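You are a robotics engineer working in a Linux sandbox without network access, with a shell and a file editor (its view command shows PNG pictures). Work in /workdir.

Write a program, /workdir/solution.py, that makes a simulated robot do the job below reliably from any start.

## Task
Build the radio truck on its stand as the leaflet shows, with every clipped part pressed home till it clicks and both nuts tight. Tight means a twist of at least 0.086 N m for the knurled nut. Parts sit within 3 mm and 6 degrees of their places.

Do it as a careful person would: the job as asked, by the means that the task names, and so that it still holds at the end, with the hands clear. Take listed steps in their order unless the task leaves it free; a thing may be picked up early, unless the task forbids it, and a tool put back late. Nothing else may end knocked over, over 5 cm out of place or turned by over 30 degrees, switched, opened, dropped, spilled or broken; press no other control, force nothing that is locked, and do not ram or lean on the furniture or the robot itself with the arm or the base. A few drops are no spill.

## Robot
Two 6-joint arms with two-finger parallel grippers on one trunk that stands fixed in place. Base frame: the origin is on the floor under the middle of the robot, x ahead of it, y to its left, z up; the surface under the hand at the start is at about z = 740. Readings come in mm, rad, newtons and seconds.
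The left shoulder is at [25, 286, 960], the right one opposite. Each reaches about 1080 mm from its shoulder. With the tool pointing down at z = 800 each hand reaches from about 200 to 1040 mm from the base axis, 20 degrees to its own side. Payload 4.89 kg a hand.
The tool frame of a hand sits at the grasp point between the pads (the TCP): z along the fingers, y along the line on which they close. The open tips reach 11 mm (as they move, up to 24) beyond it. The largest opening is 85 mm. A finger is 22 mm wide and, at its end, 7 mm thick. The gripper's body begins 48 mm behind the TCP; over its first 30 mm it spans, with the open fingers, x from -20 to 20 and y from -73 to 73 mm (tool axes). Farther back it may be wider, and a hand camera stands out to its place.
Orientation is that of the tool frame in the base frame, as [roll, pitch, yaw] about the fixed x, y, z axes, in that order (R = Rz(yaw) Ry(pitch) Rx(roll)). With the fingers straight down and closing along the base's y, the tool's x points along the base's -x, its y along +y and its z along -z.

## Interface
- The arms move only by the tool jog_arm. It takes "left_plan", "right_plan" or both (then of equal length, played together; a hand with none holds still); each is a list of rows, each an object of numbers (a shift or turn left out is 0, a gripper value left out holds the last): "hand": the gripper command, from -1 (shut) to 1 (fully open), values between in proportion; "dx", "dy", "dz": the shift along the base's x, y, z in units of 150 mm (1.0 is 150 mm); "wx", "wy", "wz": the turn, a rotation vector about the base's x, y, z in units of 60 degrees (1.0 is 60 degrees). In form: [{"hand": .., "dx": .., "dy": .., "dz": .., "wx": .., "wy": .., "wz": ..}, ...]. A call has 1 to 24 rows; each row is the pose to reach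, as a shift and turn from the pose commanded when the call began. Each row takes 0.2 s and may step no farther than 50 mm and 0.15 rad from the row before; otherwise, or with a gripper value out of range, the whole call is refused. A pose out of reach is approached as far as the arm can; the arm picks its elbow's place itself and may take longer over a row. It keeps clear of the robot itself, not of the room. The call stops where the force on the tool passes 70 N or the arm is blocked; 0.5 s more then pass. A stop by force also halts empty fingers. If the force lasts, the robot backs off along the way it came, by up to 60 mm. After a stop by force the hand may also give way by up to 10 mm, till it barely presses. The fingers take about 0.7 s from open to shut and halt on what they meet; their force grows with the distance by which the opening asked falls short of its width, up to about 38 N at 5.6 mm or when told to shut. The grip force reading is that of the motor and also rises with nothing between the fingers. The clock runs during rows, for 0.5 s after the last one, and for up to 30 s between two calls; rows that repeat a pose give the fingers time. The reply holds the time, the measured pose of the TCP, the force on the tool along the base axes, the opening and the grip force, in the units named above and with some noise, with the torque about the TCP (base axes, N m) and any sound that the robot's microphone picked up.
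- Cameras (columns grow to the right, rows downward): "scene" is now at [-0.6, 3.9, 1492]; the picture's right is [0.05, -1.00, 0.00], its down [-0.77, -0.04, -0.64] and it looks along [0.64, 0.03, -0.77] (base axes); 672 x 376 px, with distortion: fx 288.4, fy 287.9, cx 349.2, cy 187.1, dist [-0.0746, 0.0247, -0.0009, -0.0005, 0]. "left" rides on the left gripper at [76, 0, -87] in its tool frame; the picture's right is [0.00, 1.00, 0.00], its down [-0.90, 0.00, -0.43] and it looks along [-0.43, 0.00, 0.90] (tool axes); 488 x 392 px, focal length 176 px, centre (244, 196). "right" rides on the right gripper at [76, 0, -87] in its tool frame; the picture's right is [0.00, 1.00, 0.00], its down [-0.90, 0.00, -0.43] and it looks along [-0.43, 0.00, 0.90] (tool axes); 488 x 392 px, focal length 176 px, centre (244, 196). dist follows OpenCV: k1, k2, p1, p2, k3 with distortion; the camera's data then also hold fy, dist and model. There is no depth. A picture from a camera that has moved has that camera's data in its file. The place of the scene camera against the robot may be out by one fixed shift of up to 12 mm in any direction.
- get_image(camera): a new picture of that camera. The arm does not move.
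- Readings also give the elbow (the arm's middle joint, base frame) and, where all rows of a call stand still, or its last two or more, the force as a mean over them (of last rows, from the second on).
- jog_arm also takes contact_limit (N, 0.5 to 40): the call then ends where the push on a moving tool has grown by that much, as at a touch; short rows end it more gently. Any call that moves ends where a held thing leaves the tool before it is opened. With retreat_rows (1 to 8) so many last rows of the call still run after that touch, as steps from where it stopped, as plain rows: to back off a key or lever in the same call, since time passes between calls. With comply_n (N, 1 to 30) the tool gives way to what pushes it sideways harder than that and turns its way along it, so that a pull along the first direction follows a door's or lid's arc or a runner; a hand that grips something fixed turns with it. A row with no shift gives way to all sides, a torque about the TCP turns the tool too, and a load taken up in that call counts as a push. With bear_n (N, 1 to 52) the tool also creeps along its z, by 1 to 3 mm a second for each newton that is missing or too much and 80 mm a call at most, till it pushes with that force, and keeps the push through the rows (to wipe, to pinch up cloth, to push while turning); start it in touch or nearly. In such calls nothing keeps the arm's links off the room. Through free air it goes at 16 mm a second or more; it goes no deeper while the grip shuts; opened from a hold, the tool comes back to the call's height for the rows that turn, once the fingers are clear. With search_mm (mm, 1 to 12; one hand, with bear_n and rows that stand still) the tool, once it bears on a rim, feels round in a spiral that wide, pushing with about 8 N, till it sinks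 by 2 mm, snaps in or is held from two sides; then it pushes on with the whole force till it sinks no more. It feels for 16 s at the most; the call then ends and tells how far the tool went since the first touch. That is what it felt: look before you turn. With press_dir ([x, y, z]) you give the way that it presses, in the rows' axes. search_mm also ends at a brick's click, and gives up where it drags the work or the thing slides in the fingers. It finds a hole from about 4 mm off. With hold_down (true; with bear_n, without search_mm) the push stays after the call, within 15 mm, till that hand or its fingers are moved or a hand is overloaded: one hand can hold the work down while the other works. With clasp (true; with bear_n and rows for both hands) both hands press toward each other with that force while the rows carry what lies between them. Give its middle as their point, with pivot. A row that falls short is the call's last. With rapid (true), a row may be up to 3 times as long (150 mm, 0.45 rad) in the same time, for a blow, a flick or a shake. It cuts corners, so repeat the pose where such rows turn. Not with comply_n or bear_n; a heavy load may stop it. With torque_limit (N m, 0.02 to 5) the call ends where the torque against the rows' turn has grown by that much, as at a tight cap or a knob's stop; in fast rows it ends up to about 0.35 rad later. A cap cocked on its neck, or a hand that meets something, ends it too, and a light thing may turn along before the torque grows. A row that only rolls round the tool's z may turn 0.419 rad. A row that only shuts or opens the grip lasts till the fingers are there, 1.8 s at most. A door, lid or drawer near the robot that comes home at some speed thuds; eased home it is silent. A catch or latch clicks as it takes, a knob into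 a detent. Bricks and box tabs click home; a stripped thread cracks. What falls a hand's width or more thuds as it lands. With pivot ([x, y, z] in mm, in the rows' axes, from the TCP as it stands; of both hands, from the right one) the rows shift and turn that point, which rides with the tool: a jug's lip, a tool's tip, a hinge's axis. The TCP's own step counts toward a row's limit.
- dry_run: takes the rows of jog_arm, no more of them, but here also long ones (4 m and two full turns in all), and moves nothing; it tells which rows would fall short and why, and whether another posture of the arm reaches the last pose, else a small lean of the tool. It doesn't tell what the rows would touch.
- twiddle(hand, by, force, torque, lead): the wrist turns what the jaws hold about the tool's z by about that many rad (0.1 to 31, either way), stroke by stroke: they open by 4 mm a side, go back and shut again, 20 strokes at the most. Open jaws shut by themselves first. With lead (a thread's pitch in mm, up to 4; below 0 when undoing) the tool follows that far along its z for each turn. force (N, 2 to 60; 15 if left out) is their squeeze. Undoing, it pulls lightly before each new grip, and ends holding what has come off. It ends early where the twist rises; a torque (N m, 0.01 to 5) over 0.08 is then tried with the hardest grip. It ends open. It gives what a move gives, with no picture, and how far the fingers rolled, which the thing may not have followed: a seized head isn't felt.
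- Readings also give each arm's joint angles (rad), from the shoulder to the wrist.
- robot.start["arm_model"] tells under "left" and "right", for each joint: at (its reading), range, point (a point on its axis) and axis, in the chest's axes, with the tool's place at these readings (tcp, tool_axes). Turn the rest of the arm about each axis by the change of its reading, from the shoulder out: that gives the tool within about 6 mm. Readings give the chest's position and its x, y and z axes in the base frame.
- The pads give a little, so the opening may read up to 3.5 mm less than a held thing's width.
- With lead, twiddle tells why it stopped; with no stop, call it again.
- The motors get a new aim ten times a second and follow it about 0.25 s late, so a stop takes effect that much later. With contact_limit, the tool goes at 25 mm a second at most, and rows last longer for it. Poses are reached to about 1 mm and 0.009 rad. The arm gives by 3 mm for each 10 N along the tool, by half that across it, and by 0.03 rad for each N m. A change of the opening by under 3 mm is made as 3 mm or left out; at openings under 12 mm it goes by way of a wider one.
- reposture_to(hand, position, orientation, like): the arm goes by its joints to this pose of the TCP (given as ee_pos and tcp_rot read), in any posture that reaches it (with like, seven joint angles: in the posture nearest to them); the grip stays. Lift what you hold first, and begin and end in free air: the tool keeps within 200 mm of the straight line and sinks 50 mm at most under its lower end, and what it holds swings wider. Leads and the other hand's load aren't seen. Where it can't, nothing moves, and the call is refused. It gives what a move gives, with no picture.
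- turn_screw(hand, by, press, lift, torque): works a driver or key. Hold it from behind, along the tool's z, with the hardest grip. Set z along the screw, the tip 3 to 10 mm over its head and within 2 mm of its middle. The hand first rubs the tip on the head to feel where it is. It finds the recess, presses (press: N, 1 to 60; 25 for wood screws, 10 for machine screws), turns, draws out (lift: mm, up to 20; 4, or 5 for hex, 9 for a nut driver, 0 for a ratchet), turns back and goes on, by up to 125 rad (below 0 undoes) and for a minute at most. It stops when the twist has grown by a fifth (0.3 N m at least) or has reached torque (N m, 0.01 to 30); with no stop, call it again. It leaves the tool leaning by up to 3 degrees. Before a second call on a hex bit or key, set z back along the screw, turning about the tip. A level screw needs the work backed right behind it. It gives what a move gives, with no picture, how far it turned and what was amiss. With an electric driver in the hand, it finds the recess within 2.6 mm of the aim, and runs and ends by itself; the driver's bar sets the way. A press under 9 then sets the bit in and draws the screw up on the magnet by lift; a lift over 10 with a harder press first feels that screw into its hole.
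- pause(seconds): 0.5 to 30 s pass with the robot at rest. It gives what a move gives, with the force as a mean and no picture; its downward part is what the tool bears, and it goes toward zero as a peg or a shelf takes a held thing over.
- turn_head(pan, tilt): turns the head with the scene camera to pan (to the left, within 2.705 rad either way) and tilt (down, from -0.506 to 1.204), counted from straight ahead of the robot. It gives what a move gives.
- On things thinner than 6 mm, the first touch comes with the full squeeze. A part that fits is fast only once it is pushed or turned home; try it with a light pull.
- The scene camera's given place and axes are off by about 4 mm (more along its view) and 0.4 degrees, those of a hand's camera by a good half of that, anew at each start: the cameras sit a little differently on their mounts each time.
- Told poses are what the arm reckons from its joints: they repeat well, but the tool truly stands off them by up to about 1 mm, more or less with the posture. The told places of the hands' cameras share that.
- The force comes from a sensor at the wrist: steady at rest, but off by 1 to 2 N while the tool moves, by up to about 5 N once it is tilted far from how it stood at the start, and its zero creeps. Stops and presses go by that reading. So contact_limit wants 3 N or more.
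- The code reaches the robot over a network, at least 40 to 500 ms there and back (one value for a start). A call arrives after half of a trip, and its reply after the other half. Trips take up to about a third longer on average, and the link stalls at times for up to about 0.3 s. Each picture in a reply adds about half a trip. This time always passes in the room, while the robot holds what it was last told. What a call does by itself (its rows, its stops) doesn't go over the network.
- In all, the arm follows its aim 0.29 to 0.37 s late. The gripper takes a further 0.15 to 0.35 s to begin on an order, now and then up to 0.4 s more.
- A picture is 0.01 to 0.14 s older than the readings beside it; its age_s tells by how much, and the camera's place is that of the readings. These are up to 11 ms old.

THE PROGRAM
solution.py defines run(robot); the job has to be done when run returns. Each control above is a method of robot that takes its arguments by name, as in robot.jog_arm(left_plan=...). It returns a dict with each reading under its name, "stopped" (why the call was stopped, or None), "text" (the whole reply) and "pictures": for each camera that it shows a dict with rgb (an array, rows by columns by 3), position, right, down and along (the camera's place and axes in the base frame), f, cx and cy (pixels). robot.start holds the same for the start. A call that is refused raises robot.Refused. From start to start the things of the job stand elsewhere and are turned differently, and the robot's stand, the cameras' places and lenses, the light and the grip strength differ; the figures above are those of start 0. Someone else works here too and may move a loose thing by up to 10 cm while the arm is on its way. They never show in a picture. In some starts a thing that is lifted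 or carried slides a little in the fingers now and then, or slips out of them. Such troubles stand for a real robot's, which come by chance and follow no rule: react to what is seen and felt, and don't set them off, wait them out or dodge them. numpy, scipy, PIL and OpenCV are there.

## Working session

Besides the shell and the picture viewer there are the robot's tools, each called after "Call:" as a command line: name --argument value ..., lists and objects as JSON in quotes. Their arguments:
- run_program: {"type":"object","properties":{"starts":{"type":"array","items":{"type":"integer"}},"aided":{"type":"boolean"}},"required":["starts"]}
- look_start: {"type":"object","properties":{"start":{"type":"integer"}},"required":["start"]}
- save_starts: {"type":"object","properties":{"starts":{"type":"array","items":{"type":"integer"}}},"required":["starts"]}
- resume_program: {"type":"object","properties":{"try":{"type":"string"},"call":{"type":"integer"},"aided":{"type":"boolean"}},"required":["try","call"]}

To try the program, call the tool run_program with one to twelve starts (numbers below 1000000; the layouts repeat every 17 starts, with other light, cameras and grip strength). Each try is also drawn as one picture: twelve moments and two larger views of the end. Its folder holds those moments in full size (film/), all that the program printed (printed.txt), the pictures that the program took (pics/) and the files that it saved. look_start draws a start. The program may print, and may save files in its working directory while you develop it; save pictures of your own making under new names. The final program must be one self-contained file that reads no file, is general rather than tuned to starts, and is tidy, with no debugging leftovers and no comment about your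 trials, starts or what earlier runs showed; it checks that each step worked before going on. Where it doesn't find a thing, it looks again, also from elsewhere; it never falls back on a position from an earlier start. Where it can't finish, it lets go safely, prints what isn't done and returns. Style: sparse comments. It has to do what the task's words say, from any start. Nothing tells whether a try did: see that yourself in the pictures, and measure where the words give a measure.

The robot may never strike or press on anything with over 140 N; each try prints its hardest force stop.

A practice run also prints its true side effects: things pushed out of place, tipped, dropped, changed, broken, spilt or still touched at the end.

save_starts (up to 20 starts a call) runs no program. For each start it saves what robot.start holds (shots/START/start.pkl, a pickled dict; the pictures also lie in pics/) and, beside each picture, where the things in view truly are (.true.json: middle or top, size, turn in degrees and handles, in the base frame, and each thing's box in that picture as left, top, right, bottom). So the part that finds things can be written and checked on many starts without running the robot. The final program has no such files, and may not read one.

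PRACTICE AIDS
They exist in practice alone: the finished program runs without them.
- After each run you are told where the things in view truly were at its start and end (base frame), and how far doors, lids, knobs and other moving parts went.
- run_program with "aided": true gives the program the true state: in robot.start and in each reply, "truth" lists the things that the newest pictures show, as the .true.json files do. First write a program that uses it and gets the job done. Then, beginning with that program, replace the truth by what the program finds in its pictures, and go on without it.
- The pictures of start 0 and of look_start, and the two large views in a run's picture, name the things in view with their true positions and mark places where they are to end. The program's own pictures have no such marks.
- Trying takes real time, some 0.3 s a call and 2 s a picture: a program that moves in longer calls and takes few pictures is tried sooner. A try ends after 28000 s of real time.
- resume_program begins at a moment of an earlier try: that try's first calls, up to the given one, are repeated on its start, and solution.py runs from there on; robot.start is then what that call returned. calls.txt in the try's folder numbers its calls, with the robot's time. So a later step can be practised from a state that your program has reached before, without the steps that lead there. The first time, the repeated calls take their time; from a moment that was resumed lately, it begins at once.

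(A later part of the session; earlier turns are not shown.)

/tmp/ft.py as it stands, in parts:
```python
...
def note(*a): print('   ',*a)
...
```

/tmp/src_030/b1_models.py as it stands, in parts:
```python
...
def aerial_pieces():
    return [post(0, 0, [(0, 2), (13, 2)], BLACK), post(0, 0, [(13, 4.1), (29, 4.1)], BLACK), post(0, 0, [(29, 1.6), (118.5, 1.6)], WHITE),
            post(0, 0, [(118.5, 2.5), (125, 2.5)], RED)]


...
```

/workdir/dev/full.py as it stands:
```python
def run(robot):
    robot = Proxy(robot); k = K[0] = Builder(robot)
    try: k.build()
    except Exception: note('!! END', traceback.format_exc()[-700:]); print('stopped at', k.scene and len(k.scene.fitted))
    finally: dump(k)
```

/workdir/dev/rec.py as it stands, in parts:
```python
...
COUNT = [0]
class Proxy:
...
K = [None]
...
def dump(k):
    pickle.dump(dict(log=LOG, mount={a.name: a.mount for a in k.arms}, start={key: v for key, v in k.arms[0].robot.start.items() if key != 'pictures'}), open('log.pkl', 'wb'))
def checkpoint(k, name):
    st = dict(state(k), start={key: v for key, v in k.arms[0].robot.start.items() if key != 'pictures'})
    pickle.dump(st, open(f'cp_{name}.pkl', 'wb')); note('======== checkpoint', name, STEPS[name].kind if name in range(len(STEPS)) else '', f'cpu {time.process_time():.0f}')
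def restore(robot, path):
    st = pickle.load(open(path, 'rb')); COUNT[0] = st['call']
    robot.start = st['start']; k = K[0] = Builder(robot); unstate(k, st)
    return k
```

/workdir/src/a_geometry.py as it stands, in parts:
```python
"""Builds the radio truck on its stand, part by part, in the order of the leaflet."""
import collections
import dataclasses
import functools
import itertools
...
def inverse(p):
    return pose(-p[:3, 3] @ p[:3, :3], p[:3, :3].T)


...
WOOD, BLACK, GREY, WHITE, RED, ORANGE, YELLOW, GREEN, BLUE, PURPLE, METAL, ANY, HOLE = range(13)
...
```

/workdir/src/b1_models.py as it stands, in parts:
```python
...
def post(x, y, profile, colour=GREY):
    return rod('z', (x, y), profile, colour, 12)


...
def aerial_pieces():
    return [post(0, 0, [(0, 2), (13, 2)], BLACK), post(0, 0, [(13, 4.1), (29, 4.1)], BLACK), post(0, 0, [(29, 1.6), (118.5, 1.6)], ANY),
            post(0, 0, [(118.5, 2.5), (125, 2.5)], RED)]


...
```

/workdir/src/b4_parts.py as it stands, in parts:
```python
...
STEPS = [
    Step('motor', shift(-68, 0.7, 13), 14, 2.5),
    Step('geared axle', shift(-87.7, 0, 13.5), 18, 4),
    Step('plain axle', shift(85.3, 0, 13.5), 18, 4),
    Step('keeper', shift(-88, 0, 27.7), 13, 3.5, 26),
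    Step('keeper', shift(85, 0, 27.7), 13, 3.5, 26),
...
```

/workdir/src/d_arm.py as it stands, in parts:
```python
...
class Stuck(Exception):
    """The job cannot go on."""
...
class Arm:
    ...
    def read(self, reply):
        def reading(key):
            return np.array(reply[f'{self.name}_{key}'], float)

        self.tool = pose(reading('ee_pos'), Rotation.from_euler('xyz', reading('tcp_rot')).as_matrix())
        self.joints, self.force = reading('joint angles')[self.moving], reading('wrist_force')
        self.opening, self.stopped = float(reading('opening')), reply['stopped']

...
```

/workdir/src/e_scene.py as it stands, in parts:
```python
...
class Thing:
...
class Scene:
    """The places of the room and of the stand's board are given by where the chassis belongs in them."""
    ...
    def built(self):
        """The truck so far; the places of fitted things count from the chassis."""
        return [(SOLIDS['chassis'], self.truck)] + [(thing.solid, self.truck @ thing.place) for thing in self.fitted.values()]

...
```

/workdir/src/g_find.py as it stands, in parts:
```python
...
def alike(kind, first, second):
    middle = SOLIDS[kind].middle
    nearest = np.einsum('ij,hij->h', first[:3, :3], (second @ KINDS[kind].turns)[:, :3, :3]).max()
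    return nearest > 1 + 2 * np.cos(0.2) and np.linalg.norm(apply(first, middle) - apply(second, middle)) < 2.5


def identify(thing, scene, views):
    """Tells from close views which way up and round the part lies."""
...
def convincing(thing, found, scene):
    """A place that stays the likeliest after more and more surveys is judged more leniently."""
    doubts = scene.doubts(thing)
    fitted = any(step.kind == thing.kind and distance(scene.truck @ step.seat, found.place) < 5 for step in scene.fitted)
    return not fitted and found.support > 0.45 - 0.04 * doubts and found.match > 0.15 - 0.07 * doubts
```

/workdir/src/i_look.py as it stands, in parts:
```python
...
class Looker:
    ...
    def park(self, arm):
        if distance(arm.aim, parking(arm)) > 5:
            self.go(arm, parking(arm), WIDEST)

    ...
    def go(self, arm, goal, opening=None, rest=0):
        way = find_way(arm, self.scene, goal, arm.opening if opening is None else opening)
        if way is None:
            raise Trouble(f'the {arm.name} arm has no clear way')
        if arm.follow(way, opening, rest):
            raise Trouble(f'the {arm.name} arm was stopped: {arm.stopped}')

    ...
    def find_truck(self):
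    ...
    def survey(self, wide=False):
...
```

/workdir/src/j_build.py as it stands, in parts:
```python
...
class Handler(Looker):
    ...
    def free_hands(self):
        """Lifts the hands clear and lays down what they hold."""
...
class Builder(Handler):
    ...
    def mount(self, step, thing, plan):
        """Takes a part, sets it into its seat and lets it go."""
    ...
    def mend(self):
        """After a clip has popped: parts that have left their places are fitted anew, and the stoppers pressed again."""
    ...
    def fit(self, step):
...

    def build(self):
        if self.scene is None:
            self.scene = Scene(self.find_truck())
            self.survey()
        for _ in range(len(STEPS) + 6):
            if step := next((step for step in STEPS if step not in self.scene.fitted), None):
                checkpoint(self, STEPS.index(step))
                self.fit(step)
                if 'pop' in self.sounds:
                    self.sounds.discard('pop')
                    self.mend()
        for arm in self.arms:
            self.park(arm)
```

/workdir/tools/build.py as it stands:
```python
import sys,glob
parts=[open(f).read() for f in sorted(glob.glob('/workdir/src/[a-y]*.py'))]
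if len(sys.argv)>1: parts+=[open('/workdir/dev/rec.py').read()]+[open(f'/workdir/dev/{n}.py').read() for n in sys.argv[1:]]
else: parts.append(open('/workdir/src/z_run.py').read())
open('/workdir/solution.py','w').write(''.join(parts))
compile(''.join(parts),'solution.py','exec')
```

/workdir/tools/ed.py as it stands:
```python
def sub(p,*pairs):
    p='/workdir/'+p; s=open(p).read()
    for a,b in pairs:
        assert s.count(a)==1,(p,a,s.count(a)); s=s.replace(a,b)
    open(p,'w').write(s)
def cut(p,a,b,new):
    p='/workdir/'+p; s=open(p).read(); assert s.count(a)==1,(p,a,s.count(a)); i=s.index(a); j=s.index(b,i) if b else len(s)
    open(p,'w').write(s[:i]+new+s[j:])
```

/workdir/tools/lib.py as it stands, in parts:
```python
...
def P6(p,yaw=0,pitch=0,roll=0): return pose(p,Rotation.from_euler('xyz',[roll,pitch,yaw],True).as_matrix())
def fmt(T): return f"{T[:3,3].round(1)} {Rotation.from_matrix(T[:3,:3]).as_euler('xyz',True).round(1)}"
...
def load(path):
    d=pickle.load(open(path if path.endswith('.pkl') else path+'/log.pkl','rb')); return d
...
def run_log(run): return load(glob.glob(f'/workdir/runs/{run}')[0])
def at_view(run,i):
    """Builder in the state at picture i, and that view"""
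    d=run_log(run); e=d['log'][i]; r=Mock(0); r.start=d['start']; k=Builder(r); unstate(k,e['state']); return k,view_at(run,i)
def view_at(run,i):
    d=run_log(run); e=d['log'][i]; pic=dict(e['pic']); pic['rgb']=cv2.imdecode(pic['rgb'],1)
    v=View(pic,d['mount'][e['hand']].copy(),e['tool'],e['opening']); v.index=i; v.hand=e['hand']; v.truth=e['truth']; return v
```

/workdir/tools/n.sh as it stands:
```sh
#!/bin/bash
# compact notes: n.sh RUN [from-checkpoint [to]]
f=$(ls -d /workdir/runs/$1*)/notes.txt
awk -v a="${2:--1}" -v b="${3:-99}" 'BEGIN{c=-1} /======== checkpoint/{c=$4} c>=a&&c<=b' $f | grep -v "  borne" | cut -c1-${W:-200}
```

View /workdir/v/ae.png

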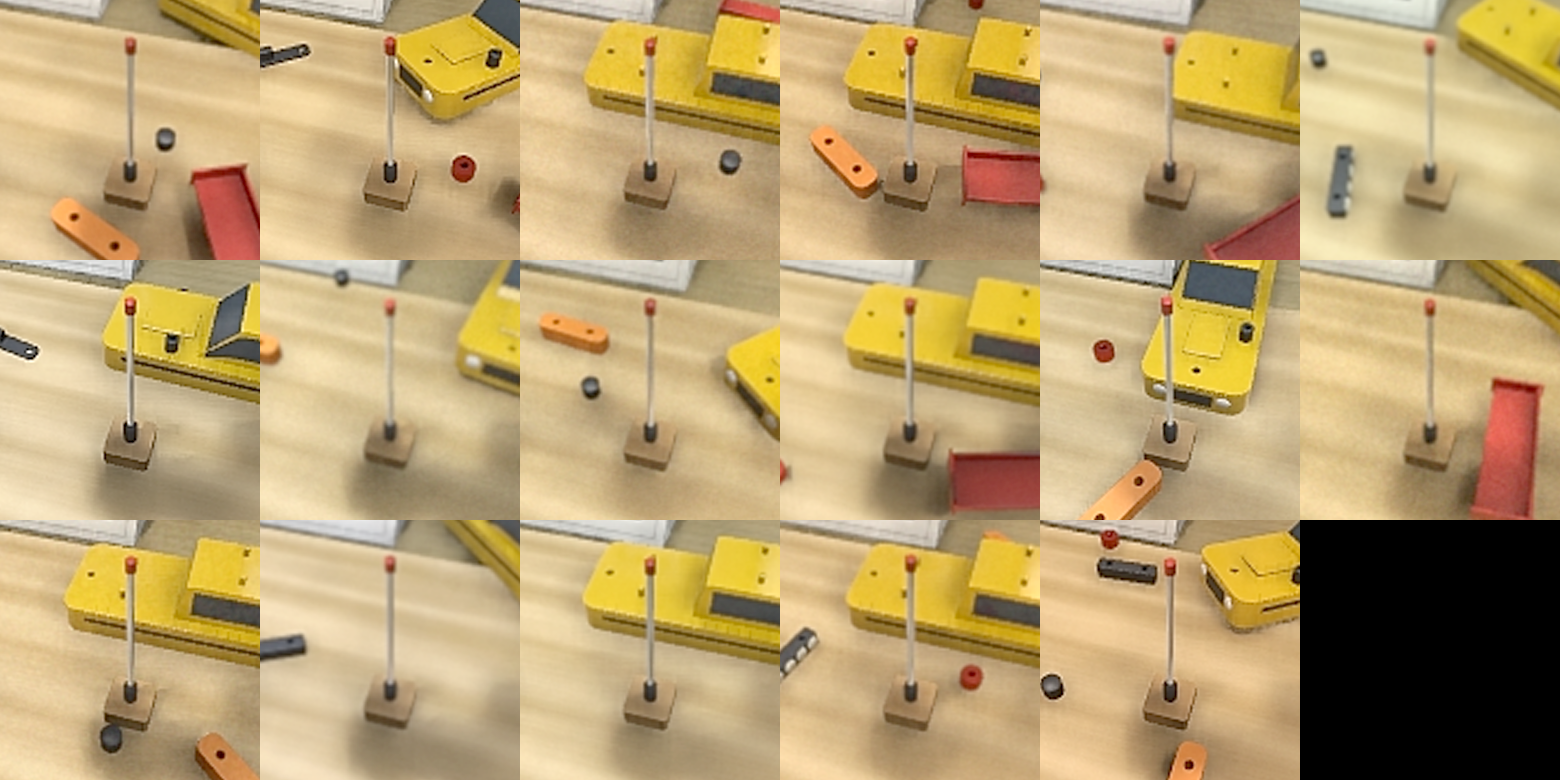

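```bash
cd /workdir; PYTHONPATH=tools python - <<'E'
from ed import *
sub('src/b1_models.py',
("post(0, 0, [(0, 2), (13, 2)], BLACK)","post(0, 0, [(0, 2), (13, 2)], WHITE)"),
("(118.5, 1.6)], ANY)","(118.5, 1.6)], WHITE)"))
sub('src/g_find.py',
("""    return not fitted and found.support > 0.45 - 0.04 * doubts and found.match > 0.15 - 0.07 * doubts""",
"""    coloured = found.match > 0.15 - 0.07 * doubts or thing.kind == 'aerial'
    return not fitted and coloured and found.support > 0.45 - 0.04 * doubts"""))
E
cat > /tmp/reg.py <<'E'
exec(open('/workdir/tools/lib.py').read())
import re
FIX={('030_start107','right'):[0.1,2,8.2,.0035,0,0],('030_start110','left'):[.7,-.4,6.3,.005,.0035,.002]}
KINDS_WANTED=sys.argv[2:]
def job(run):
    out=[]
    for m in re.finditer(r'examine ([a-z ]+) \[([\d, ]+)\] \[(.*?)\] \[(.*?)\] s([\d.]+) m(-?[\d.]+)',open(f'runs/{run}/notes.txt').read()):
        kind=m[1]; idx=[int(x) for x in m[2].split(',')]
        if KINDS_WANTED and kind not in KINDS_WANTED or idx[0]>300: continue
        k,_=at_view(run,idx[0]); sc=k.scene; vs=[view_at(run,i) for i in idx]
        for v in vs:
            if (run,v.hand) in FIX: v.mount[:]=FIX[run,v.hand]
        e=np.array(m[4].split(),float); old=sc.room@P6(np.array(m[3].split(),float),e[2],e[1],e[0])
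        ts=[t for t in sc.loose if t.kind==kind]
        if not ts: continue
        t=min(ts,key=lambda t:np.linalg.norm(t.middle-Thing(kind,old).middle))
        t0=time.time(); f=identify(t,sc,vs); dt=time.time()-t0
        same=alike(kind,f.place,old); conv=convincing(t,f,sc)
        if not same or not conv or f.support<.5 or dt>12: out.append(f"  {kind} {idx[0]} old {fmt(inverse(sc.room)@old)} s{m[5]} new {fmt(inverse(sc.room)@f.place)} s{f.support:.2f} m{f.match:.2f} {'same' if same else 'DIFF'} {'' if conv else 'UNCONV'} {dt:.0f}s")
        else: out.append(None)
    run_log.cache_clear()
    return run+f' {len(out)} checked\n'+'\n'.join(o for o in out if o)
if __name__=='__main__':
    import multiprocessing as mp
    with mp.Pool(2) as p:
        for s in p.imap(job,sorted(os.path.basename(r) for r in glob.glob(f'runs/{sys.argv[1]}_start*'))): print(s.rstrip(),flush=True)
E
(time OMP_NUM_THREADS=1 python /tmp/reg.py 030) > /tmp/reg.out 2>&1; cat /tmp/reg.out
```

```text
030_start102 25 checked
030_start103 26 checked
030_start104 24 checked
  receiver 67 old [-474.   -88.3  -28.1] [ 74.8 -90.    0. ] s0.53 new [-473.9  -88.   -28. ] [ -5.1 -90.  -10.6] s0.63 m0.90 DIFF  2s
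030_start106 29 checked
  servo 88 old [-68.4 128.3 -21. ] [ -90.    -0.  -124.3] s0.08 new [-68.4 128.3 -21. ] [ -90.    -0.  -124.6] s0.08 m-0.99 same UNCONV 2s
030_start107 39 checked
  stopper 45 old [103.2  80.3 -20.3] [ 90.   -0.1 -92.2] s0.55 new [104.1  79.6 -19.9] [ 0.  -0.  15.4] s0.86 m0.47 DIFF  2s
  strap 100 old [-98.3 121.1 -33.3] [ 34.2 -15.4   3.4] s0.42 new [-100.1  117.8  -25.7] [-178.    -7.2    7.6] s0.58 m0.21 DIFF  2s
  stopper 165 old [227.2  91.6 -20.1] [ 0.   0.  95.2] s0.56 new [226.2  90.7 -19.9] [ 90.  -75.7 -90.3] s0.81 m0.57 DIFF  3s
  stopper 174 old [133.8 109.8 -20.3] [-90.  -84.6 -36.9] s0.46 new [132.9 109.9 -19.7] [  -0.     0.  -165.7] s0.84 m0.53 DIFF  2s
  stopper 190 old [225.3  85.7 -20.2] [ 90.  -79.7  -1.6] s0.52 new [225.1  87.6 -20. ] [ 90.  -75.4 179.3] s0.81 m0.57 DIFF  2s
  stopper 210 old [228.4  84.8 -20.3] [-90.  -53.4 175.5] s0.55 new [228.2  86.5 -20. ] [-90.  -82.5   1.6] s0.82 m0.61 DIFF  2s
  stopper 220 old [228.9  86.8 -20.3] [ -90.    85.3 -178.3] s0.47 new [228.5  88.2 -20. ] [-89.9 -87.6   1. ] s0.80 m0.62 DIFF  2s
030_start108 27 checked
030_start109 25 checked
  stopper 175 old [ 269.5 -103.5  -20.3] [-90.  -33.8 -90.7] s0.44 new [ 269.2 -109.2  -20. ] [-90.  -81.9   2.1] s0.50 m0.38 DIFF  2s
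  stopper 208 old [-603.  -277.3  -34. ] [-90.   43.6  -4.2] s0.15 new [-603.4 -284.9  -34. ] [-90.   46.   -3.2] s0.16 m-0.29 DIFF UNCONV 2s
030_start110 6 checked
  motor 32 old [-413.4  125.7  -14.6] [  0.    0.  167.7] s0.45 new [-414.5  125.8  -18.3] [ -0.3   0.  167.3] s0.54 m0.68 DIFF  2s
  motor 65 old [220.9 212.7 -26.7] [42.  -0.  64.2] s0.33 new [219.3 211.9 -26.5] [49.2 -0.  58.2] s0.32 m0.24 same UNCONV 2s
  motor 98 old [-414.5  125.8  -14.9] [  0.    0.  166.6] s0.51 new [-414.4  125.8  -18.5] [  0.1   0.  167. ] s0.54 m0.65 DIFF  2s
  strap 104 old [-114.5   85.   -27.1] [ 0.   0.  76.5] s0.64 new [-114.6   85.   -31.5] [ 1.2 -0.1 76.9] s0.65 m0.65 DIFF  3s
  geared axle 109 old [-560.4 -102.7  -10.7] [   0.     0.  -159.7] s0.36 new [-558.5 -103.2  -12.5] [  -0.    -0.  -159.5] s0.44 m0.65 DIFF UNCONV 2s
  geared axle 142 old [-310.9   93.6    3.2] [4.1 0.  1.1] s0.37 new [-310.6   90.1   -0.5] [  -0.5    0.  -179.9] s0.36 m0.40 DIFF UNCONV 4s
030_start111 24 checked
030_start112 29 checked
  motor 32 old [175.1 205.  -17.2] [68.3  0.   5.3] s0.32 new [190.5 205.1 -23.6] [50.6  0.  64.5] s0.31 m0.14 DIFF UNCONV 2s

real	4m50.769s
user	8m42.133s
sys	0m5.738s
```

```bash
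cd /workdir; cat dev/x.py; W=200 tools/n.sh 030_start102 17 17 | head -40; grep checkpoint runs/030_start102/notes.txt | tail -3; grep checkpoint runs/030_start107/notes.txt | tail -3;  grep checkpoint runs/030_start112/notes.txt | tail -2; grep checkpoint runs/030_start109/notes.txt | tail -3; head -3 runs/030_start102/calls.txt; sed -n 634,640p runs/030_start102/calls.txt | cut -c1-150
```

```text
def rel(k,arm,held): return fmt(inverse(k.scene.truck)@arm.tool@held)
def fetch(k,step,**kw):
    seat=k.scene.truck@step.seat; solid=SOLIDS[step.kind]
    thing=max((t for t in k.scene.loose if t.kind==step.kind),key=lambda t:t.place[2,2])
    t0=time.process_time()
    plan=plan_move(k.arms,k.scene,thing,equivalents(step.kind,seat),**kw)
    note('=====',step.kind,plan.arm.name,fmt(plan.grasp.tool),round(plan.cost,1),round(time.process_time()-t0,1))
    arm=plan.arm; end=inverse(k.scene.truck)@plan.end
    held=k.pick(plan,thing)
    k.travel(arm,k.scene.truck@shift(z=step.entry+8)@end@inverse(held),None,(solid,held),rest=2)
    held=k.sight(arm,solid,held)
    return arm,held,end,plan
def insert(k,step,arm,held,end,plan,forces):
    goal=k.scene.truck@end@inverse(held)
    arm.move(shift(z=step.entry+2)@goal,rest=1); arm.settle(shift(z=step.entry+2)@goal); note('above',rel(k,arm,held),arm.force)
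    arm.move(shift(z=-4)@goal,contact_limit=4); note('touch',rel(k,arm,held),arm.force,arm.torque)
    for f in forces:
        arm.follow([arm.aim],rest=4,bear_n=f,press_dir=[0,0,-1]); note('borne',f,rel(k,arm,held),arm.force,arm.torque)
        if 'snap' in arm.text: break
def leave(k,step,arm,plan,end,look=True):
    arm.grip(plan.grasp.width+4); note('released',fmt(arm.tool),arm.force)
    arm.move(shift(z=50)@arm.aim,rest=1); arm.aim=arm.tool
    if look:
        views=k.close_views(arm,Thing(step.kind,k.scene.truck@end))
        truck,_=refine(k.scene.assembly(),k.scene.truck,views,(2,2,.5,.001,.001,.02),screens=[(SOLIDS[step.kind],k.scene.truck@end)])
        place,sup=refine(SOLIDS[step.kind],truck@end,views,(5,5,5,.1,.1,.1),screens=k.scene.built())
        note('result',[v.index for v in views],fmt(inverse(truck)@place),round(sup,2),'truck',fmt(truck))
        k.scene.truck=truck
    k.scene.fitted.append(Thing(step.kind,end))
[636] ======== checkpoint 17 lamp bar cpu 175
[642] examine lamp bar [183, 184, 185] [469.1 -3.2 -34.8] [29.9 90. 36.9] s0.74 m0.26 moved 1.5
[642] -- lay open lamp bar right [-19.1 0. 1. ] [-0. 90. 0.] 50 2.5
[644] hover 186 [-0.1 -0.3 -0.1 -0. -0. -0. ] s0.86 l80 [0.2 0. ]
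[647] gripped 50.0 50 [-0.1 0. -0.2] [-0.5 0.6 0.2]
[650] held 187 lamp bar [0.1 0. -0.1 0. -0.7 -0.1] s0.91 l84 [0.8 0. ] first 0.00
[652] put [348. 90. -20.5] [-90. 90. 0.] [0. 0. 0.1] [0.3 1. -0.4]
[660] examine lamp bar [188, 189, 190] [348.4 90.1 -20.6] [9.8 90. 100.4] s0.78 m0.56 moved 0.4
[660] -- lay open lamp bar left [-18.3 0. 11.9] [180. 52.5 180. ] 50 21.5
[664] hover 191 [-0.3 -0.2 -0. 0. -0. -0.1] s0.72 l66 [0.8 0. ]
[667] gripped 50.0 50 [-0. 0. -0.2] [-1.2 0.1 0.4]
[671] held 192 lamp bar [-0. 0. 1.6 -0.1 -0.5 0.2] s0.63 l44 [0.8 0.1] first 0.09
[673] put [239.8 -54.4 -16.2] [0. 0. 60.] [-0.7 0.3 -0.9] [-0.6 0.4 0.8]
[682] examine lamp bar [193, 194, 195] [238.5 -57.1 -21.1] [0. -0. 59.6] s0.79 m0.51 moved 5.6
[682] -- mount lamp bar right [0. 0. 18.1] [180. 0. 180.] 50 2.7
[684] hover 196 [0.4 -0.2 0. 0. -0. 0. ] s0.82 l87 [0.6 0. ]
[687] gripped 50.0 50 [0.4 0. -0.5] [-0.1 0.6 0.2]
[690] held 197 lamp bar [-0. 0. -0.1 -0.1 -1.4 0.1] s0.80 l86 [0.1 0. ] first 0.00
[690] truck [0.1 -0.3 0.1 0. 0. -0. ] s0.57 l587
[692] touch [0. -0.5 0.5] [0.6 1.2 0.2]
[693] borne [0.1 -0.4 0.5] [-0.7 0.5 6. ]
[694] borne 11 [5.1 0.2 97. ] [-180. -1.5 -179.9] [-1.5 -0.3 10.4]
[695] borne 14 [4.9 0.3 96.8] [-180. -1.5 -179.9] [-2.2 -0.3 14. ]
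[696] borne 17 [4.9 0.4 96.8] [-180. -1.7 -179.9] [-2.6 -1.4 16.8]
[697] borne 20 [4.9 0.6 96.7] [-180. -1.8 -179.9] [-3.5 -2.2 20.6]
[703] fingertips [0.3 -0. -0. ] [-0.4 0.6 0.6]
[704] borne 12 [4. 0.5 109.2] [-179.9 0.3 -30.2] [-2.1 -0.9 12.2]
[705] borne 16 [4. 0.6 109.2] [-179.9 0.3 -30.2] [-2.9 -1.5 16.7]
[706] borne 20 [4. 0.3 109.1] [-179.8 0.4 -30.2] [-1.3 -1.3 18.5]
[707] borne 24 [4. 0.4 109.1] [-179.8 0.4 -30.2] [-2.8 -2.5 24.9]
[708] borne 28 [3.9 0.8 109.1] [-179.9 0.3 -30.2] [-4.4 -3.1 26.9]
[709] borne 32 [3.8 1.1 109. ] [-179.8 0.3 -30.2] [-5. -3.9 31. ]
[710] borne 36 [3.8 0.8 109. ] [-179.7 0.4 -30.2] [-4.3 -3.8 34.8]
[711] borne 40 [3.8 0.8 109. ] [-179.7 0.4 -30.2] [-5.2 -4.4 38.8]
[713] !! NO SNAP
[714] seated 198 [0.2 1. -0.1 2.5 0.3 -0.1] s0.73 l102 []
[606] ======== checkpoint 16 aerial cpu 168
[636] ======== checkpoint 17 lamp bar cpu 175
[714] ======== checkpoint 18 spoiler cpu 194
[526] ======== checkpoint 13 body cpu 137
[548] ======== checkpoint 14 stopper cpu 144
[649] ======== checkpoint 15 stopper cpu 177
[434] ======== checkpoint 10 nut cpu 126
[465] ======== checkpoint 11 bumper cpu 134
[591] ======== checkpoint 14 stopper cpu 160
[762] ======== checkpoint 15 stopper cpu 185
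[793] ======== checkpoint 16 aerial cpu 191
1 1.0 s jog_arm
2 2.7 s jog_arm
3 3.9 s jog_arm
634 1710.4 s jog_arm
635 1713.2 s jog_arm
636 1713.4 s get_image
637 1718.8 s jog_arm
638 1719.2 s get_image
639 1723.9 s jog_arm
640 1724.2 s get_image
```

```bash
cd /workdir; PYTHONPATH=tools python - <<'E'
from ed import *
cut('src/j_build.py',"    def build(self):",None,None) if False else None
s=open('src/j_build.py').read()
s=s[:s.index("    def build(self):")]+'''    def get_bearings(self):
        for _ in range(4):
            if not self.surveys:
                with contextlib.suppress(Trouble):
                    self.scene = Scene(self.find_truck())
                    self.survey()
        if not self.surveys:
            raise Stuck('the truck and its parts could not be surveyed')

    def undone(self):
        return [step for step in STEPS if not self.scene or step not in self.scene.fitted]

    def build(self):
        self.get_bearings()
        for _ in range(len(STEPS) + 6):
            for step in self.undone()[:1]:
                checkpoint(self, STEPS.index(step))
                self.fit(step)
                if 'pop' in self.sounds:
                    self.sounds.discard('pop')
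                    with contextlib.suppress(Trouble):
                        self.mend()

    def withdraw(self):
        """Lays down what the hands still hold and takes them well away from the truck."""
        for _ in range(3 * bool(self.scene)):
            with contextlib.suppress(Trouble):
                self.free_hands()
                for arm in self.arms:
                    self.park(arm)
                return
'''
open('src/j_build.py','w').write(s)
sub('src/a_geometry.py',("import collections\n","import collections\nimport contextlib\n"))
open('src/z_run.py','w').write('''

def run(robot):
    builder = Builder(robot)
    try:
        builder.build()
    except Stuck as reason:
        print(f'Stopped: {reason}.')
    finally:
        builder.withdraw()
        undone = [step.kind for step in builder.undone()]
        print(f'Not fitted: {", ".join(undone)}.' if undone else 'The truck is built.')
''')
open('dev/full.py','w').write('''def go(k):
    try: k.build()
    except Exception: note('!! END', traceback.format_exc()[-900:])
    try: k.withdraw()
    except Exception: note('!! END', traceback.format_exc()[-900:])
    finally: print('undone', [s.kind for s in k.undone()]); note('DONE', [s.kind for s in k.undone()], f'cpu {time.process_time():.0f}'); dump(k)
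def run(robot):
    K[0] = Builder(Proxy(robot)); go(K[0])
''')
open('dev/res.py','w').write('''def run(robot):
    k = restore(Proxy(robot), open('/tmp/resume.txt').read().split()[0])
    exec(open('/tmp/resume.txt').read().split('\\n', 1)[1])
    go(k)
''')
E
cat tools/ed.py; echo "/workdir/runs/030_start102/cp_17.pkl" > /tmp/resume.txt; python tools/build.py full res; python tools/lint.py | grep -v "unused local"
```

```text
def sub(p,*pairs):
    p='/workdir/'+p; s=open(p).read()
    for a,b in pairs:
        assert s.count(a)==1,(p,a,s.count(a)); s=s.replace(a,b)
    open(p,'w').write(s)
def cut(p,a,b,new):
    p='/workdir/'+p; s=open(p).read(); assert s.count(a)==1,(p,a,s.count(a)); i=s.index(a); j=s.index(b,i) if b else len(s)
    open(p,'w').write(s[:i]+new+s[j:])
undefined solid .top
undefined place .top
unused def __getattr__
unused global os
unused global json
attrs never set: ['seat', 'arm', 'grasp', 'catch', 'end', 'cost', 'tolist', 'entry']
longest line 308 lines 2051
```

Call:
resume_program --try "030_start102" --call 636 --aided true

```text
start 102: the program ran to its end; ended at 1887 s after 70 calls; force stops 0; side effects: none; picture: runs/031_start102/film.png
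truly, at the start (base frame, mm): geared axle middle [643.0, 257.0, 784.0], turned -7.0 degrees; plain axle middle [546.0, 477.0, 778.0], turned -17.0 degrees; battery pack middle [450.0, 255.0, 762.0], turned 134.0 degrees; battery strap middle [750.0, 391.0, 760.0], turned -97.0 degrees; truck body middle [783.0, -306.0, 780.0], turned -119.0 degrees; truck motor middle [472.0, 368.0, 766.0], turned 88.0 degrees; axle keeper middle [499.0, 95.0, 766.0], turned 31.0 degrees; axle keeper middle [466.0, 471.0, 759.0], turned 171.0 degrees; steering servo middle [427.0, 333.0, 755.0], turned 109.0 degrees; receiver middle [429.0, 75.0, 748.0], turned 174.0 degrees; knurled nut middle [406.0, -37.0, 746.0], turned 69.0 degrees; knurled nut middle [639.0, -17.0, 760.0], turned 81.0 degrees; bumper middle [559.0, -204.0, 762.0], turned 159.0 degrees; bumper middle [449.0, -282.0, 760.0], turned -71.0 degrees; post stopper middle [640.0, -230.0, 761.0], turned 103.0 degrees; post stopper middle [495.0, -32.0, 761.0], turned 117.0 degrees
truly, at the end (base frame, mm): geared axle middle [582.0, 128.0, 794.0], turned -90.0 degrees; plain axle middle [584.0, -45.0, 794.0], turned -90.0 degrees; battery pack middle [583.0, 48.0, 790.0], turned 90.0 degrees; battery strap middle [584.0, 47.0, 806.0], turned 90.0 degrees; truck body middle [583.0, 40.0, 831.0], turned -90.0 degrees; truck motor middle [583.0, 108.0, 794.0], turned -90.0 degrees; axle keeper middle [583.0, -45.0, 809.0], turned -90.0 degrees; axle keeper middle [583.0, 128.0, 809.0], turned 91.0 degrees; steering servo middle [567.0, -15.0, 796.0], turned -90.0 degrees; receiver middle [598.0, -15.0, 789.0], turned 90.0 degrees; knurled nut middle [583.0, 9.0, 809.0], turned 65.0 degrees; knurled nut middle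 [583.0, 87.0, 809.0], turned 178.0 degrees; bumper middle [584.0, -89.0, 789.0], turned 90.0 degrees; bumper middle [583.0, 169.0, 789.0], turned 90.0 degrees; post stopper middle [584.0, -64.0, 832.0], turned 36.0 degrees; post stopper middle [583.0, 146.0, 832.0], turned 135.0 degrees
undone []
```

```bash
cd /workdir; cut -c1-200 runs/031_start102/notes.txt
```

```text
[636] ======== checkpoint 17 lamp bar cpu 2
[642] examine lamp bar [0, 1, 2] [469.2 -3.5 -34.6] [-16.6 90. -9.7] s0.74 m0.27 moved 1.3
[642] -- lay open lamp bar right [-18.6 0. 11.4] [180. -67.5 0. ] 50 10.5
[645] hover 3 [-0.1 0.4 -0. 0. 0. -0.2] s0.70 l81 [0.4 0. ]
[648] gripped 50.0 50 [-0.1 0. -1.1] [1.7 0.1 0.7]
[652] held 4 lamp bar [0.7 -0. -0.7 -0.1 2. 0.2] s0.86 l84 [0.7 0. ] first 0.00
[654] put [348.4 90.2 -19.6] [0. 17.6 -150. ] [0.5 -0.3 1.2] [4.1 -0.4 1.4]
[662] examine lamp bar [5, 6, 7] [350.4 92. -21. ] [-0. 0. -150.] s0.78 m0.53 moved 2.9
[662] -- mount lamp bar right [0. 0. 18.1] [180. 0. 0.] 50 2.2
[665] hover 8 [0.1 -0. -0.1 -0. -0. 0. ] s0.72 l119 [0.7 0. ]
[668] gripped 50.0 50 [0.5 0. -0. ] [0.3 1. -0.3]
[672] held 9 lamp bar [-0. -0. -0. 0.2 0.2 -0.2] s0.57 l145 [0.3 0. ] first 0.00
[672] truck [-0.1 -0.4 0.1 -0.1 -0. -0.1] s0.53 l639
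[674] touch [-0.2 0.2 1.6] [-0.1 1.6 0.6]
[675] borne [-0.4 0.3 1.5] [0.8 1.4 5.5]
[676] borne 11 [3. -0.1 98.5] [180. -0. -0.1] [0.2 0.9 9.7]
[677] > jog_arm {'bear_n': 14}  | heard: snap
[677] borne 14 [3. -0.1 97.3] [180. -0. -0.1] [-2.4 -2.3 14.4]
[680] ======== checkpoint 18 spoiler cpu 15
[686] examine spoiler [10, 11, 12] [324.9 -15.8 -27.2] [-0. 0. -157.] s0.67 m0.86 moved 0.5
[686] -- mount spoiler right [0. 0. 39.7] [180. 0. 90.] 30 2.6
[688] hover 13 [0. 0.4 -0.1 -0. 0. -0.1] s0.79 l183 [0.9 0. ]
[690] settled [0.5 0.5 1.1 0.1 0. 0.2] [0.5 0.9 0.1 -0. -0.1 0.3]
[692] gripped 29.9 30 [0.8 -0. 0.8] [-0.1 0.7 -0.3]
[696] held 14 spoiler [0.3 -0.1 3.1 0.4 -1.2 -0.1] s0.60 l176 [0.4 0. ] first 0.00
[696] truck [-0.3 -0. 0.1 -0. -0. 0.1] s0.59 l1005
[698] touch [-0. -0.4 0.7] [0.5 1.5 0.8]
[699] borne [0.1 -0.2 0.4] [-0.5 1. 6.1]
[700] borne 11 [-76. -1.8 87.8] [179.4 -1. 89.7] [-1.4 -0.4 10.1]
[701] borne 14 [-76. -1.6 87.6] [179.5 -1. 89.7] [-2. -1.2 13.6]
[702] > jog_arm {'bear_n': 17}  | heard: snap
[702] borne 17 [-76.4 -1.6 86.6] [179.2 -1. 89.7] [-1.6 1.6 15.4]
[706] DONE [] cpu 20
```

View /workdir/runs/031_start102/film.png

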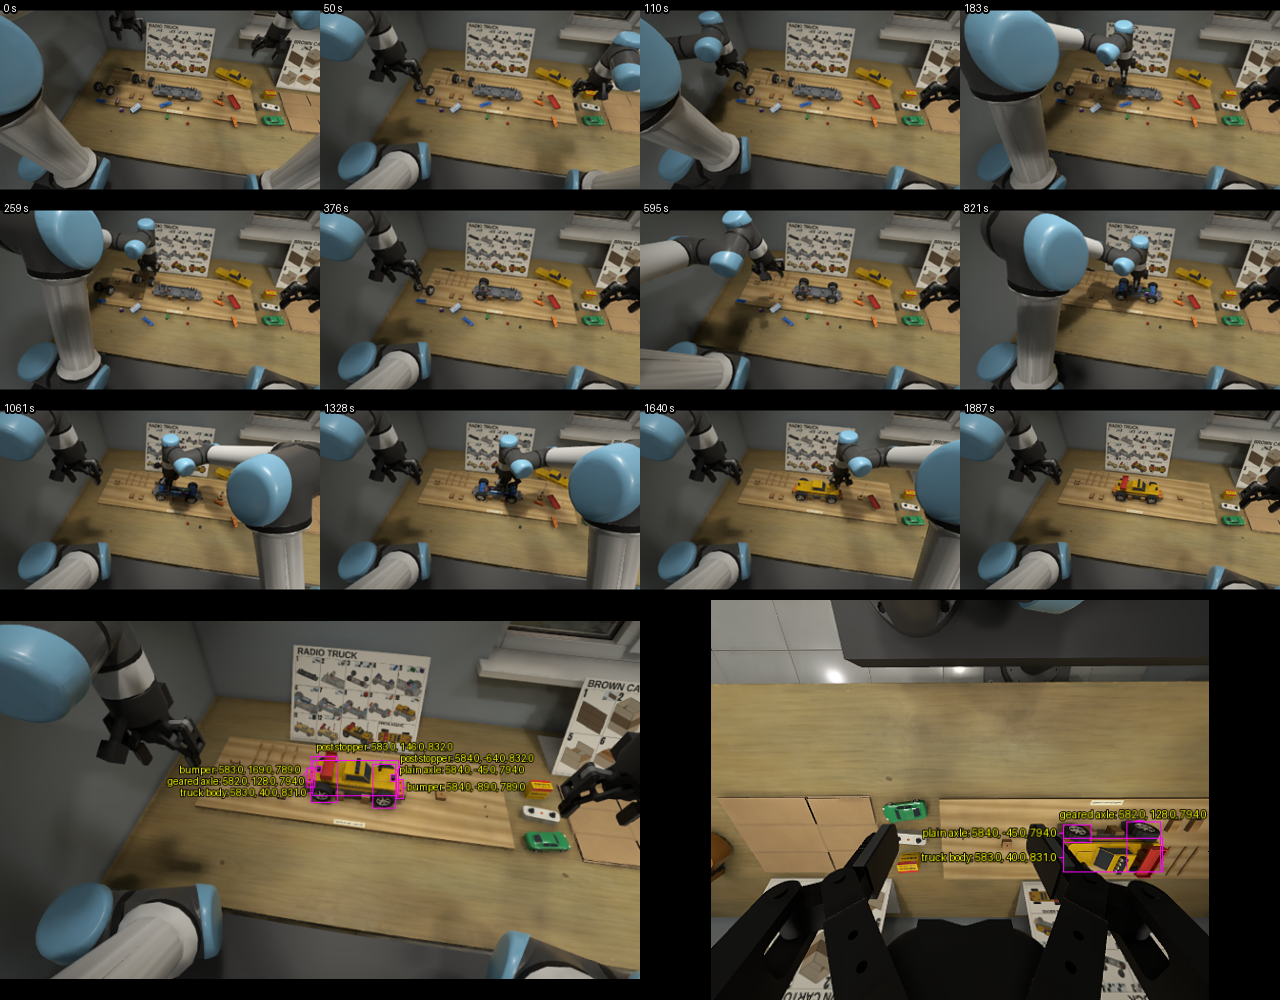

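```bash
cd /workdir; PYTHONPATH=tools python - <<'E'
from ed import *
sub('dev/rec.py',("""    st = pickle.load(open(path, 'rb')); COUNT[0] = st['call']
""","""    st = pickle.load(open(path.split(':')[0], 'rb'))
    if ':' in path: st = dict(st['log'][int(path.split(':')[1])]['state'], start=st['start'])
    COUNT[0] = st['call']
"""))
E
python - <<'E'
import pickle
d=pickle.load(open('/workdir/runs/030_start102/log.pkl','rb')); e=d['log'][195]; print(e['call'],e['state']['call'],[(t[0],t[2]) for t in e['state']['loose']])
E
echo "/workdir/runs/030_start102/log.pkl:195" > /tmp/resume.txt; python tools/build.py full res
```

```text
682 682 [('spoiler', False), ('lamp bar', False)]
```

Call:
resume_program --try "030_start102" --call 682 --aided true

```text
start 102: the program ran to its end; ended at 2357 s after 236 calls; force stops 0; side effects: none; picture: runs/032_start102/film.png
truly, at the start (base frame, mm): geared axle middle [643.0, 257.0, 784.0], turned -7.0 degrees; plain axle middle [546.0, 477.0, 778.0], turned -17.0 degrees; battery pack middle [450.0, 255.0, 762.0], turned 134.0 degrees; battery strap middle [750.0, 391.0, 760.0], turned -97.0 degrees; truck body middle [783.0, -306.0, 780.0], turned -119.0 degrees; truck motor middle [472.0, 368.0, 766.0], turned 88.0 degrees; axle keeper middle [499.0, 95.0, 766.0], turned 31.0 degrees; axle keeper middle [466.0, 471.0, 759.0], turned 171.0 degrees; steering servo middle [427.0, 333.0, 755.0], turned 109.0 degrees; receiver middle [429.0, 75.0, 748.0], turned 174.0 degrees; knurled nut middle [406.0, -37.0, 746.0], turned 69.0 degrees; knurled nut middle [639.0, -17.0, 760.0], turned 81.0 degrees; bumper middle [559.0, -204.0, 762.0], turned 159.0 degrees; bumper middle [449.0, -282.0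, 760.0], turned -71.0 degrees; post stopper middle [640.0, -230.0, 761.0], turned 103.0 degrees; post stopper middle [495.0, -32.0, 761.0], turned 117.0 degrees
truly, at the end (base frame, mm): geared axle middle [583.0, 129.0, 794.0], turned -90.0 degrees; plain axle middle [584.0, -44.0, 794.0], turned -90.0 degrees; truck body middle [583.0, 41.0, 831.0], turned -90.0 degrees; bumper middle [583.0, -88.0, 789.0], turned 90.0 degrees; bumper middle [583.0, 170.0, 789.0], turned 90.0 degrees; post stopper middle [583.0, -63.0, 832.0], turned 36.0 degrees; post stopper middle [583.0, 147.0, 832.0], turned 134.0 degrees; spoiler middle [583.0, 117.0, 842.0], turned -90.0 degrees; lamp bar middle [583.0, 37.0, 861.0], turned -90.0 degrees; aerial tube middle [610.0, -25.0, 888.0], turned -135.0 degrees; racing car middle [490.0, -506.0, 758.0], turned -82.0 degrees
truly, parts that move: brown carton left bottom flap turns from 90 (shut) to 0 (open) degrees: 0 at the start, 0 to 0 on the way, 0 at the end; brown carton front bottom flap turns from 90 (shut) to 0 (open) degrees: 0 at the start, 0 to 0 on the way, 0 at the end; brown carton left wall turns from 90 (shut) to 0 (open) degrees: 2 at the start, 2 to 2 on the way, 2 at the end; brown carton left top flap turns from 90 (shut) to 0 (open) degrees: 0 at the start, 0 to 0 on the way, 0 at the end; brown carton front top flap turns from 90 (shut) to 0 (open) degrees: 0 at the start, 0 to 0 on the way, 0 at the end
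undone []
```

```bash
cd /workdir; cut -c1-200 runs/032_start102/notes.txt
```

```text
[682] ======== checkpoint 17 lamp bar cpu 1
[688] examine lamp bar [0, 1, 2] [238.5 -57.1 -21. ] [0. -0. 59.6] s0.80 m0.53 moved 5.6
[688] -- mount lamp bar right [0. 0. 18.1] [180. 0. 180.] 50 2.5
[691] hover 3 [-0.1 0.1 0. -0. -0. -0.1] s0.85 l86 [0.6 0. ]
[694] gripped 50.0 50 [-0.3 0. -0.5] [-0.2 1. 0.3]
[697] held 4 lamp bar [-0.2 0. -0.3 -0. -1.8 0. ] s0.83 l88 [0. 0.] first 0.00
[697] truck [-0.1 -0.4 0.1 0. 0. -0.1] s0.56 l570
[699] touch [0.5 -0.3 0.9] [0.5 0.6 0.3]
[700] borne [0.5 -0.2 0.9] [-0.3 0. 4.2]
[701] borne 11 [4.2 0.6 97.2] [179.8 -1.8 179.8] [-1.1 -0.8 10.9]
[702] borne 14 [4. 0.8 97. ] [179.8 -1.8 179.8] [-1.6 -0.7 13.2]
[703] borne 17 [4. 0.8 97. ] [179.8 -1.9 179.8] [-2.5 -1.6 17.1]
[704] borne 20 [4. 0.8 96.8] [179.5 -1.9 179.8] [-1.3 -1.7 18.2]
[710] fingertips [0.2 -0.1 0. ] [-0.3 0.4 0.9]
[711] borne 12 [4.1 0.2 109.3] [179.9 0.3 -30.1] [-0.7 -0.3 12. ]
[712] borne 16 [4. 0.2 109.3] [179.9 0.3 -30.1] [-1.1 -0.8 14.3]
[713] borne 20 [4. 0.3 109.2] [180. 0.3 -30.1] [-2.5 -1.8 20.2]
[714] borne 24 [3.9 0.3 109.2] [180. 0.4 -30.2] [-2.7 -2. 24.3]
[715] borne 28 [3.9 0.4 109.2] [180. 0.4 -30.2] [-3.4 -2.5 28.3]
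[716] borne 32 [3.8 0.5 109.2] [180. 0.4 -30.2] [-4. -3. 30.6]
[717] borne 36 [4. 0.8 109. ] [180. 0.4 -30.2] [-4.9 -3.8 37. ]
[718] borne 40 [3.9 0.9 109. ] [180. 0.4 -30.3] [-5.3 -4.2 39.1]
[720] !! TAKE OFF lamp bar
[726] examine lamp bar [5, 6, 7] [3. -0.5 79.8] [-0. -0.8 -0.1] s0.73 m0.06 moved 0.3
[739] followed truck [0.4 0.2 -0.1 -0.1 0.1 -0. ] 0.56
[789] standing aerial 0.09
[789] SURVEY 8 37 [('spoiler', [326, -15, -2]), ('lamp bar', [5, -1, 81])]
[796] examine lamp bar [38, 39, 40] [3.1 -0.2 80. ] [0.1 -2.5 0. ] s0.72 m0.23 moved 1.7
[796] -- mount lamp bar right [0. 0. 18.1] [180. 0. 0.] 50 2.3
[799] hover 41 [-0.2 0.1 -0.1 0. -0. -0.1] s0.61 l119 [0.4 0. ]
[802] gripped 50.0 50 [-0.4 0. -0.6] [0.3 0.5 -0.5]
[806] held 42 lamp bar [-0.1 0. -0. 0. 0.1 0.1] s0.55 l148 [0.4 0. ] first 0.00
[806] truck [0. 0.1 0. -0.1 -0. -0.1] s0.54 l640
[808] touch [-0.2 0.2 6.7] [0.6 1.2 -0.4]
[809] borne [-0.3 0.1 0.6] [-1.3 0.5 6.3]
[810] borne 11 [4.4 -0.2 97.1] [179.8 0. -0.2] [-2.2 -0.1 10.5]
[811] borne 14 [4.2 -0.1 96.8] [179.8 0. -0.2] [-2.7 -0.4 14. ]
[812] borne 17 [4.1 0.1 96.7] [180. 0.1 -0.2] [-3.8 -1.4 18.6]
[813] borne 20 [4.1 0.2 96.6] [179.8 0.2 -0.4] [-3.9 -1.7 18.6]
[819] fingertips [0.1 -0.1 -0. ] [-0.1 0.4 0.8]
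[820] borne 12 [4.1 0.2 109.2] [-179.9 0.3 -29.9] [-1.9 -1.1 12.6]
[821] borne 16 [4.2 0.1 109.1] [-179.8 0.3 -29.9] [-1.5 -1.3 14.7]
[822] borne 20 [4.1 0.2 109.1] [-179.8 0.4 -29.9] [-2.5 -2.4 20.8]
[823] borne 24 [4.1 0.3 109.1] [-179.7 0.4 -29.9] [-2.9 -2.5 22.8]
[824] borne 28 [4.1 0.4 109.1] [-179.7 0.4 -29.9] [-3.4 -3.1 28.7]
[825] borne 32 [4.1 0.4 109.1] [-179.7 0.4 -29.9] [-4. -3.7 32.8]
[826] borne 36 [4.1 0.5 109.1] [-179.7 0.4 -29.9] [-4.4 -4.1 35.2]
[827] borne 40 [4.1 0.6 109.1] [-179.6 0.4 -29.9] [-5.1 -4.5 39. ]
[829] !! TAKE OFF lamp bar
[835] examine lamp bar [43, 44, 45] [2.4 -0.2 79.9] [-0.2 -1.3 -0.7] s0.73 m0.09 moved 0.6
[835] -- lay open lamp bar right [8.1 0. -18.5] [0. -22.5 0. ] 50 13.8
[838] hover 46 [0.2 0. -0.1 0. -0. 0.4] s0.66 l132 [-0.1 0. ]
[841] gripped 50.0 50 [0.2 0. -0.2] [1.8 0.8 -0.6]
[845] held 47 lamp bar [-0.2 -0. -0.6 0. -0.4 -0. ] s0.65 l150 [0.2 0. ] first 0.00
[847] put [-0.1 -186.1 -32.1] [180. -69.8 30. ] [0.1 -0. -0.2] [-3.2 2. -0.7]
[855] examine lamp bar [48, 49, 50] [-2.3 -187.3 -35.4] [-88.3 -90. 118.5] s0.61 m0.35 moved 4.2
[855] -- lay open lamp bar right [19.5 0. 9.1] [180. -67.5 180. ] 50 13.0
[858] hover 51 [-0.2 0.5 -0. 0. 0. -0.1] s0.70 l128 [0.3 0. ]
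[861] gripped 50.0 50 [-0.2 0. -0.2] [1.8 0.2 0.1]
[864] held 52 lamp bar [0.3 0. -1.2 0.1 0.6 -0. ] s0.68 l141 [0.4 0. ] first 0.02
[866] put [0.5 -186. -33.3] [0. -19.9 180. ] [0. 0.2 0.5] [-1.7 1.3 1.4]
[874] examine lamp bar [53, 54, 55] [-1.5 -186. -34.9] [-0. -0. -179.6] s0.78 m0.62 moved 2.6
[874] -- mount lamp bar left [0. 0. 18.1] [180. 0. 0.] 50 2.5
[877] hover 56 [0.6 -0.5 -0. -0. -0. -0.2] s0.63 l115 [0.5 0. ]
[880] gripped 50.0 50 [0.3 -0. -0.4] [-0.7 0.2 0.2]
[884] held 57 lamp bar [0.4 -0. 0.1 0.2 -0.1 -0.2] s0.47 l139 [0.2 0. ] first 0.00
[884] truck [0.6 -0.2 -0. -0. -0. -0.3] s0.49 l642
[886] touch [0.2 -0.5 1.4] [-0.7 0.4 1.4]
[887] borne [0.3 -0.1 1.4] [-1.5 0.7 5.2]
[888] borne 11 [3.6 0.8 98. ] [179.7 -0.1 -0.4] [-1.9 1.3 11.4]
[889] borne 14 [3.5 0.9 98.1] [179.7 -0.1 -0.4] [-2.8 1.9 13.3]
[890] > jog_arm {'bear_n': 17}  | heard: snap
[890] borne 17 [3.5 0.3 97.1] [179.5 -0. -0.4] [-4. 2.6 15.8]
[893] ======== checkpoint 18 spoiler cpu 41
[900] examine spoiler [58, 59, 60] [324.8 -15.8 -27.1] [-0. 0. -157.] s0.68 m0.88 moved 8.0
[900] -- mount spoiler right [0. 0. 39.7] [180. 0. 90.] 30 2.6
[902] hover 61 [-0.1 0.3 -0.1 -0. -0. -0.1] s0.79 l182 [0.9 0. ]
[905] gripped 29.9 30 [-0.7 0. 0.4] [-0.5 0.3 -0.3]
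[909] held 62 spoiler [-0.4 -0.1 5. 0.3 -1.3 -0.1] s0.63 l174 [0.4 0. ] SLID 0.10
[909] truck [-0.9 -0.1 0.1 -0. -0. 0.2] s0.61 l1005
[911] touch [0.2 0.2 6.6] [0.2 1. -2. ]
[912] borne [-0.1 0.2 0.1] [-0.6 -1.2 5.3]
[913] borne 11 [-76.4 0.1 88.8] [179.8 -1.4 89.9] [-1.3 -1.6 10.8]
[914] > jog_arm {'bear_n': 14}  | heard: snap
[914] borne 14 [-76.4 0. 87.6] [179.4 -1.3 89.9] [-1.8 -1.7 14.2]
[918] DONE [] cpu 47
```

```bash
cd /workdir; PYTHONPATH=tools python - <<'E'
from ed import *
sub('src/g_find.py',("0.07 * doubts or thing.kind == 'aerial'","0.07 * doubts or found.support > 0.6 or thing.kind == 'aerial'"))
E
W=200 tools/n.sh 030_start109 16 16 | head -24; echo "/workdir/runs/030_start109/cp_16.pkl" > /tmp/resume.txt; python tools/build.py full res
```

```text
[793] ======== checkpoint 16 aerial cpu 191
[799] examine aerial [253, 254, 255] [255.4 17.3 -26.9] [0. -0. -1.7] s0.77 m-0.38 moved 5.7
[799] -- mount aerial right [-5.6 0. 43.7] [180. -15. 0.] 8.2 5.7
[801] hover 256 [0.1 0. 0. 0. 0. -0. ] s0.77 l38 [0.3 0. ]
[804] gripped 9.0 8.2 [0.3 -0. 0.5] [0.2 -0.3 0.3]
[806] off aim [3.4 -4.6 1.2 -2. -0.9 0.6] [6.7 -16.4 1.3]
[807] off aim [-0. -0.9 26.5 -0.1 0.2 -0. ] [-0.1 0.8 0.9]
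[809] holding [-62.8 -28.2 94. ] [-159.5 0.1 -90.6] [-1.4 2.1 7.8]
[810] held 257 aerial [3.5 -0. 7.9 -0.8 -0.4 -0.2] s0.60 l38 [-0.4 0. ] SLID 0.16
[810] truck [-1.1 1.7 -0. 0. -0. 0.1] s0.15 l592
[811] off aim [4.1 -11.2 0. -4.7 -1.2 1.6] [2.4 -20.5 -1.5]
[812] settled [-4.1 11.2 -0. 4.7 1.2 -1.6] [1.3 -1.5 0.2 -1.3 -0.5 0.6]
[813] touch [3.1 -5. 13.8] [5.4 -15.6 -1.3]
[814] borne [2.9 -4.9 10.4] [4.4 -16.3 5.3]
[815] > jog_arm {'bear_n': 8, 'search_mm': 3}  | the right tool went since the first touch: [4.5, -7.5, -0.6]
[815] !! TROUBLE the aerial has slipped out of the fingers
[817] off aim [-0.9 -1. -3.3 0.5 -0.4 -0.2] [-0.1 -0.5 -0.6]
[879] SURVEY 258 287 [('spoiler', [347, -134, -9]), ('lamp bar', [242, -98, -21])]
[941] SURVEY 288 317 [('spoiler', [347, -135, -8]), ('lamp bar', [242, -98, -20])]
[1003] SURVEY 318 347 [('spoiler', [339, -132, -17]), ('lamp bar', [-601, -313, -31])]
[1065] SURVEY 348 377 [('spoiler', [339, -132, -17]), ('lamp bar', [242, -100, -20])]
[1128] SURVEY 378 407 [('spoiler', [338, -131, -17]), ('lamp bar', [242, -99, -20])]
[1128] !! TROUBLE the aerial is not to be found
[1191] SURVEY 408 437 [('spoiler', [338, -131, -17]), ('lamp bar', [242, -99, -20])]
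```

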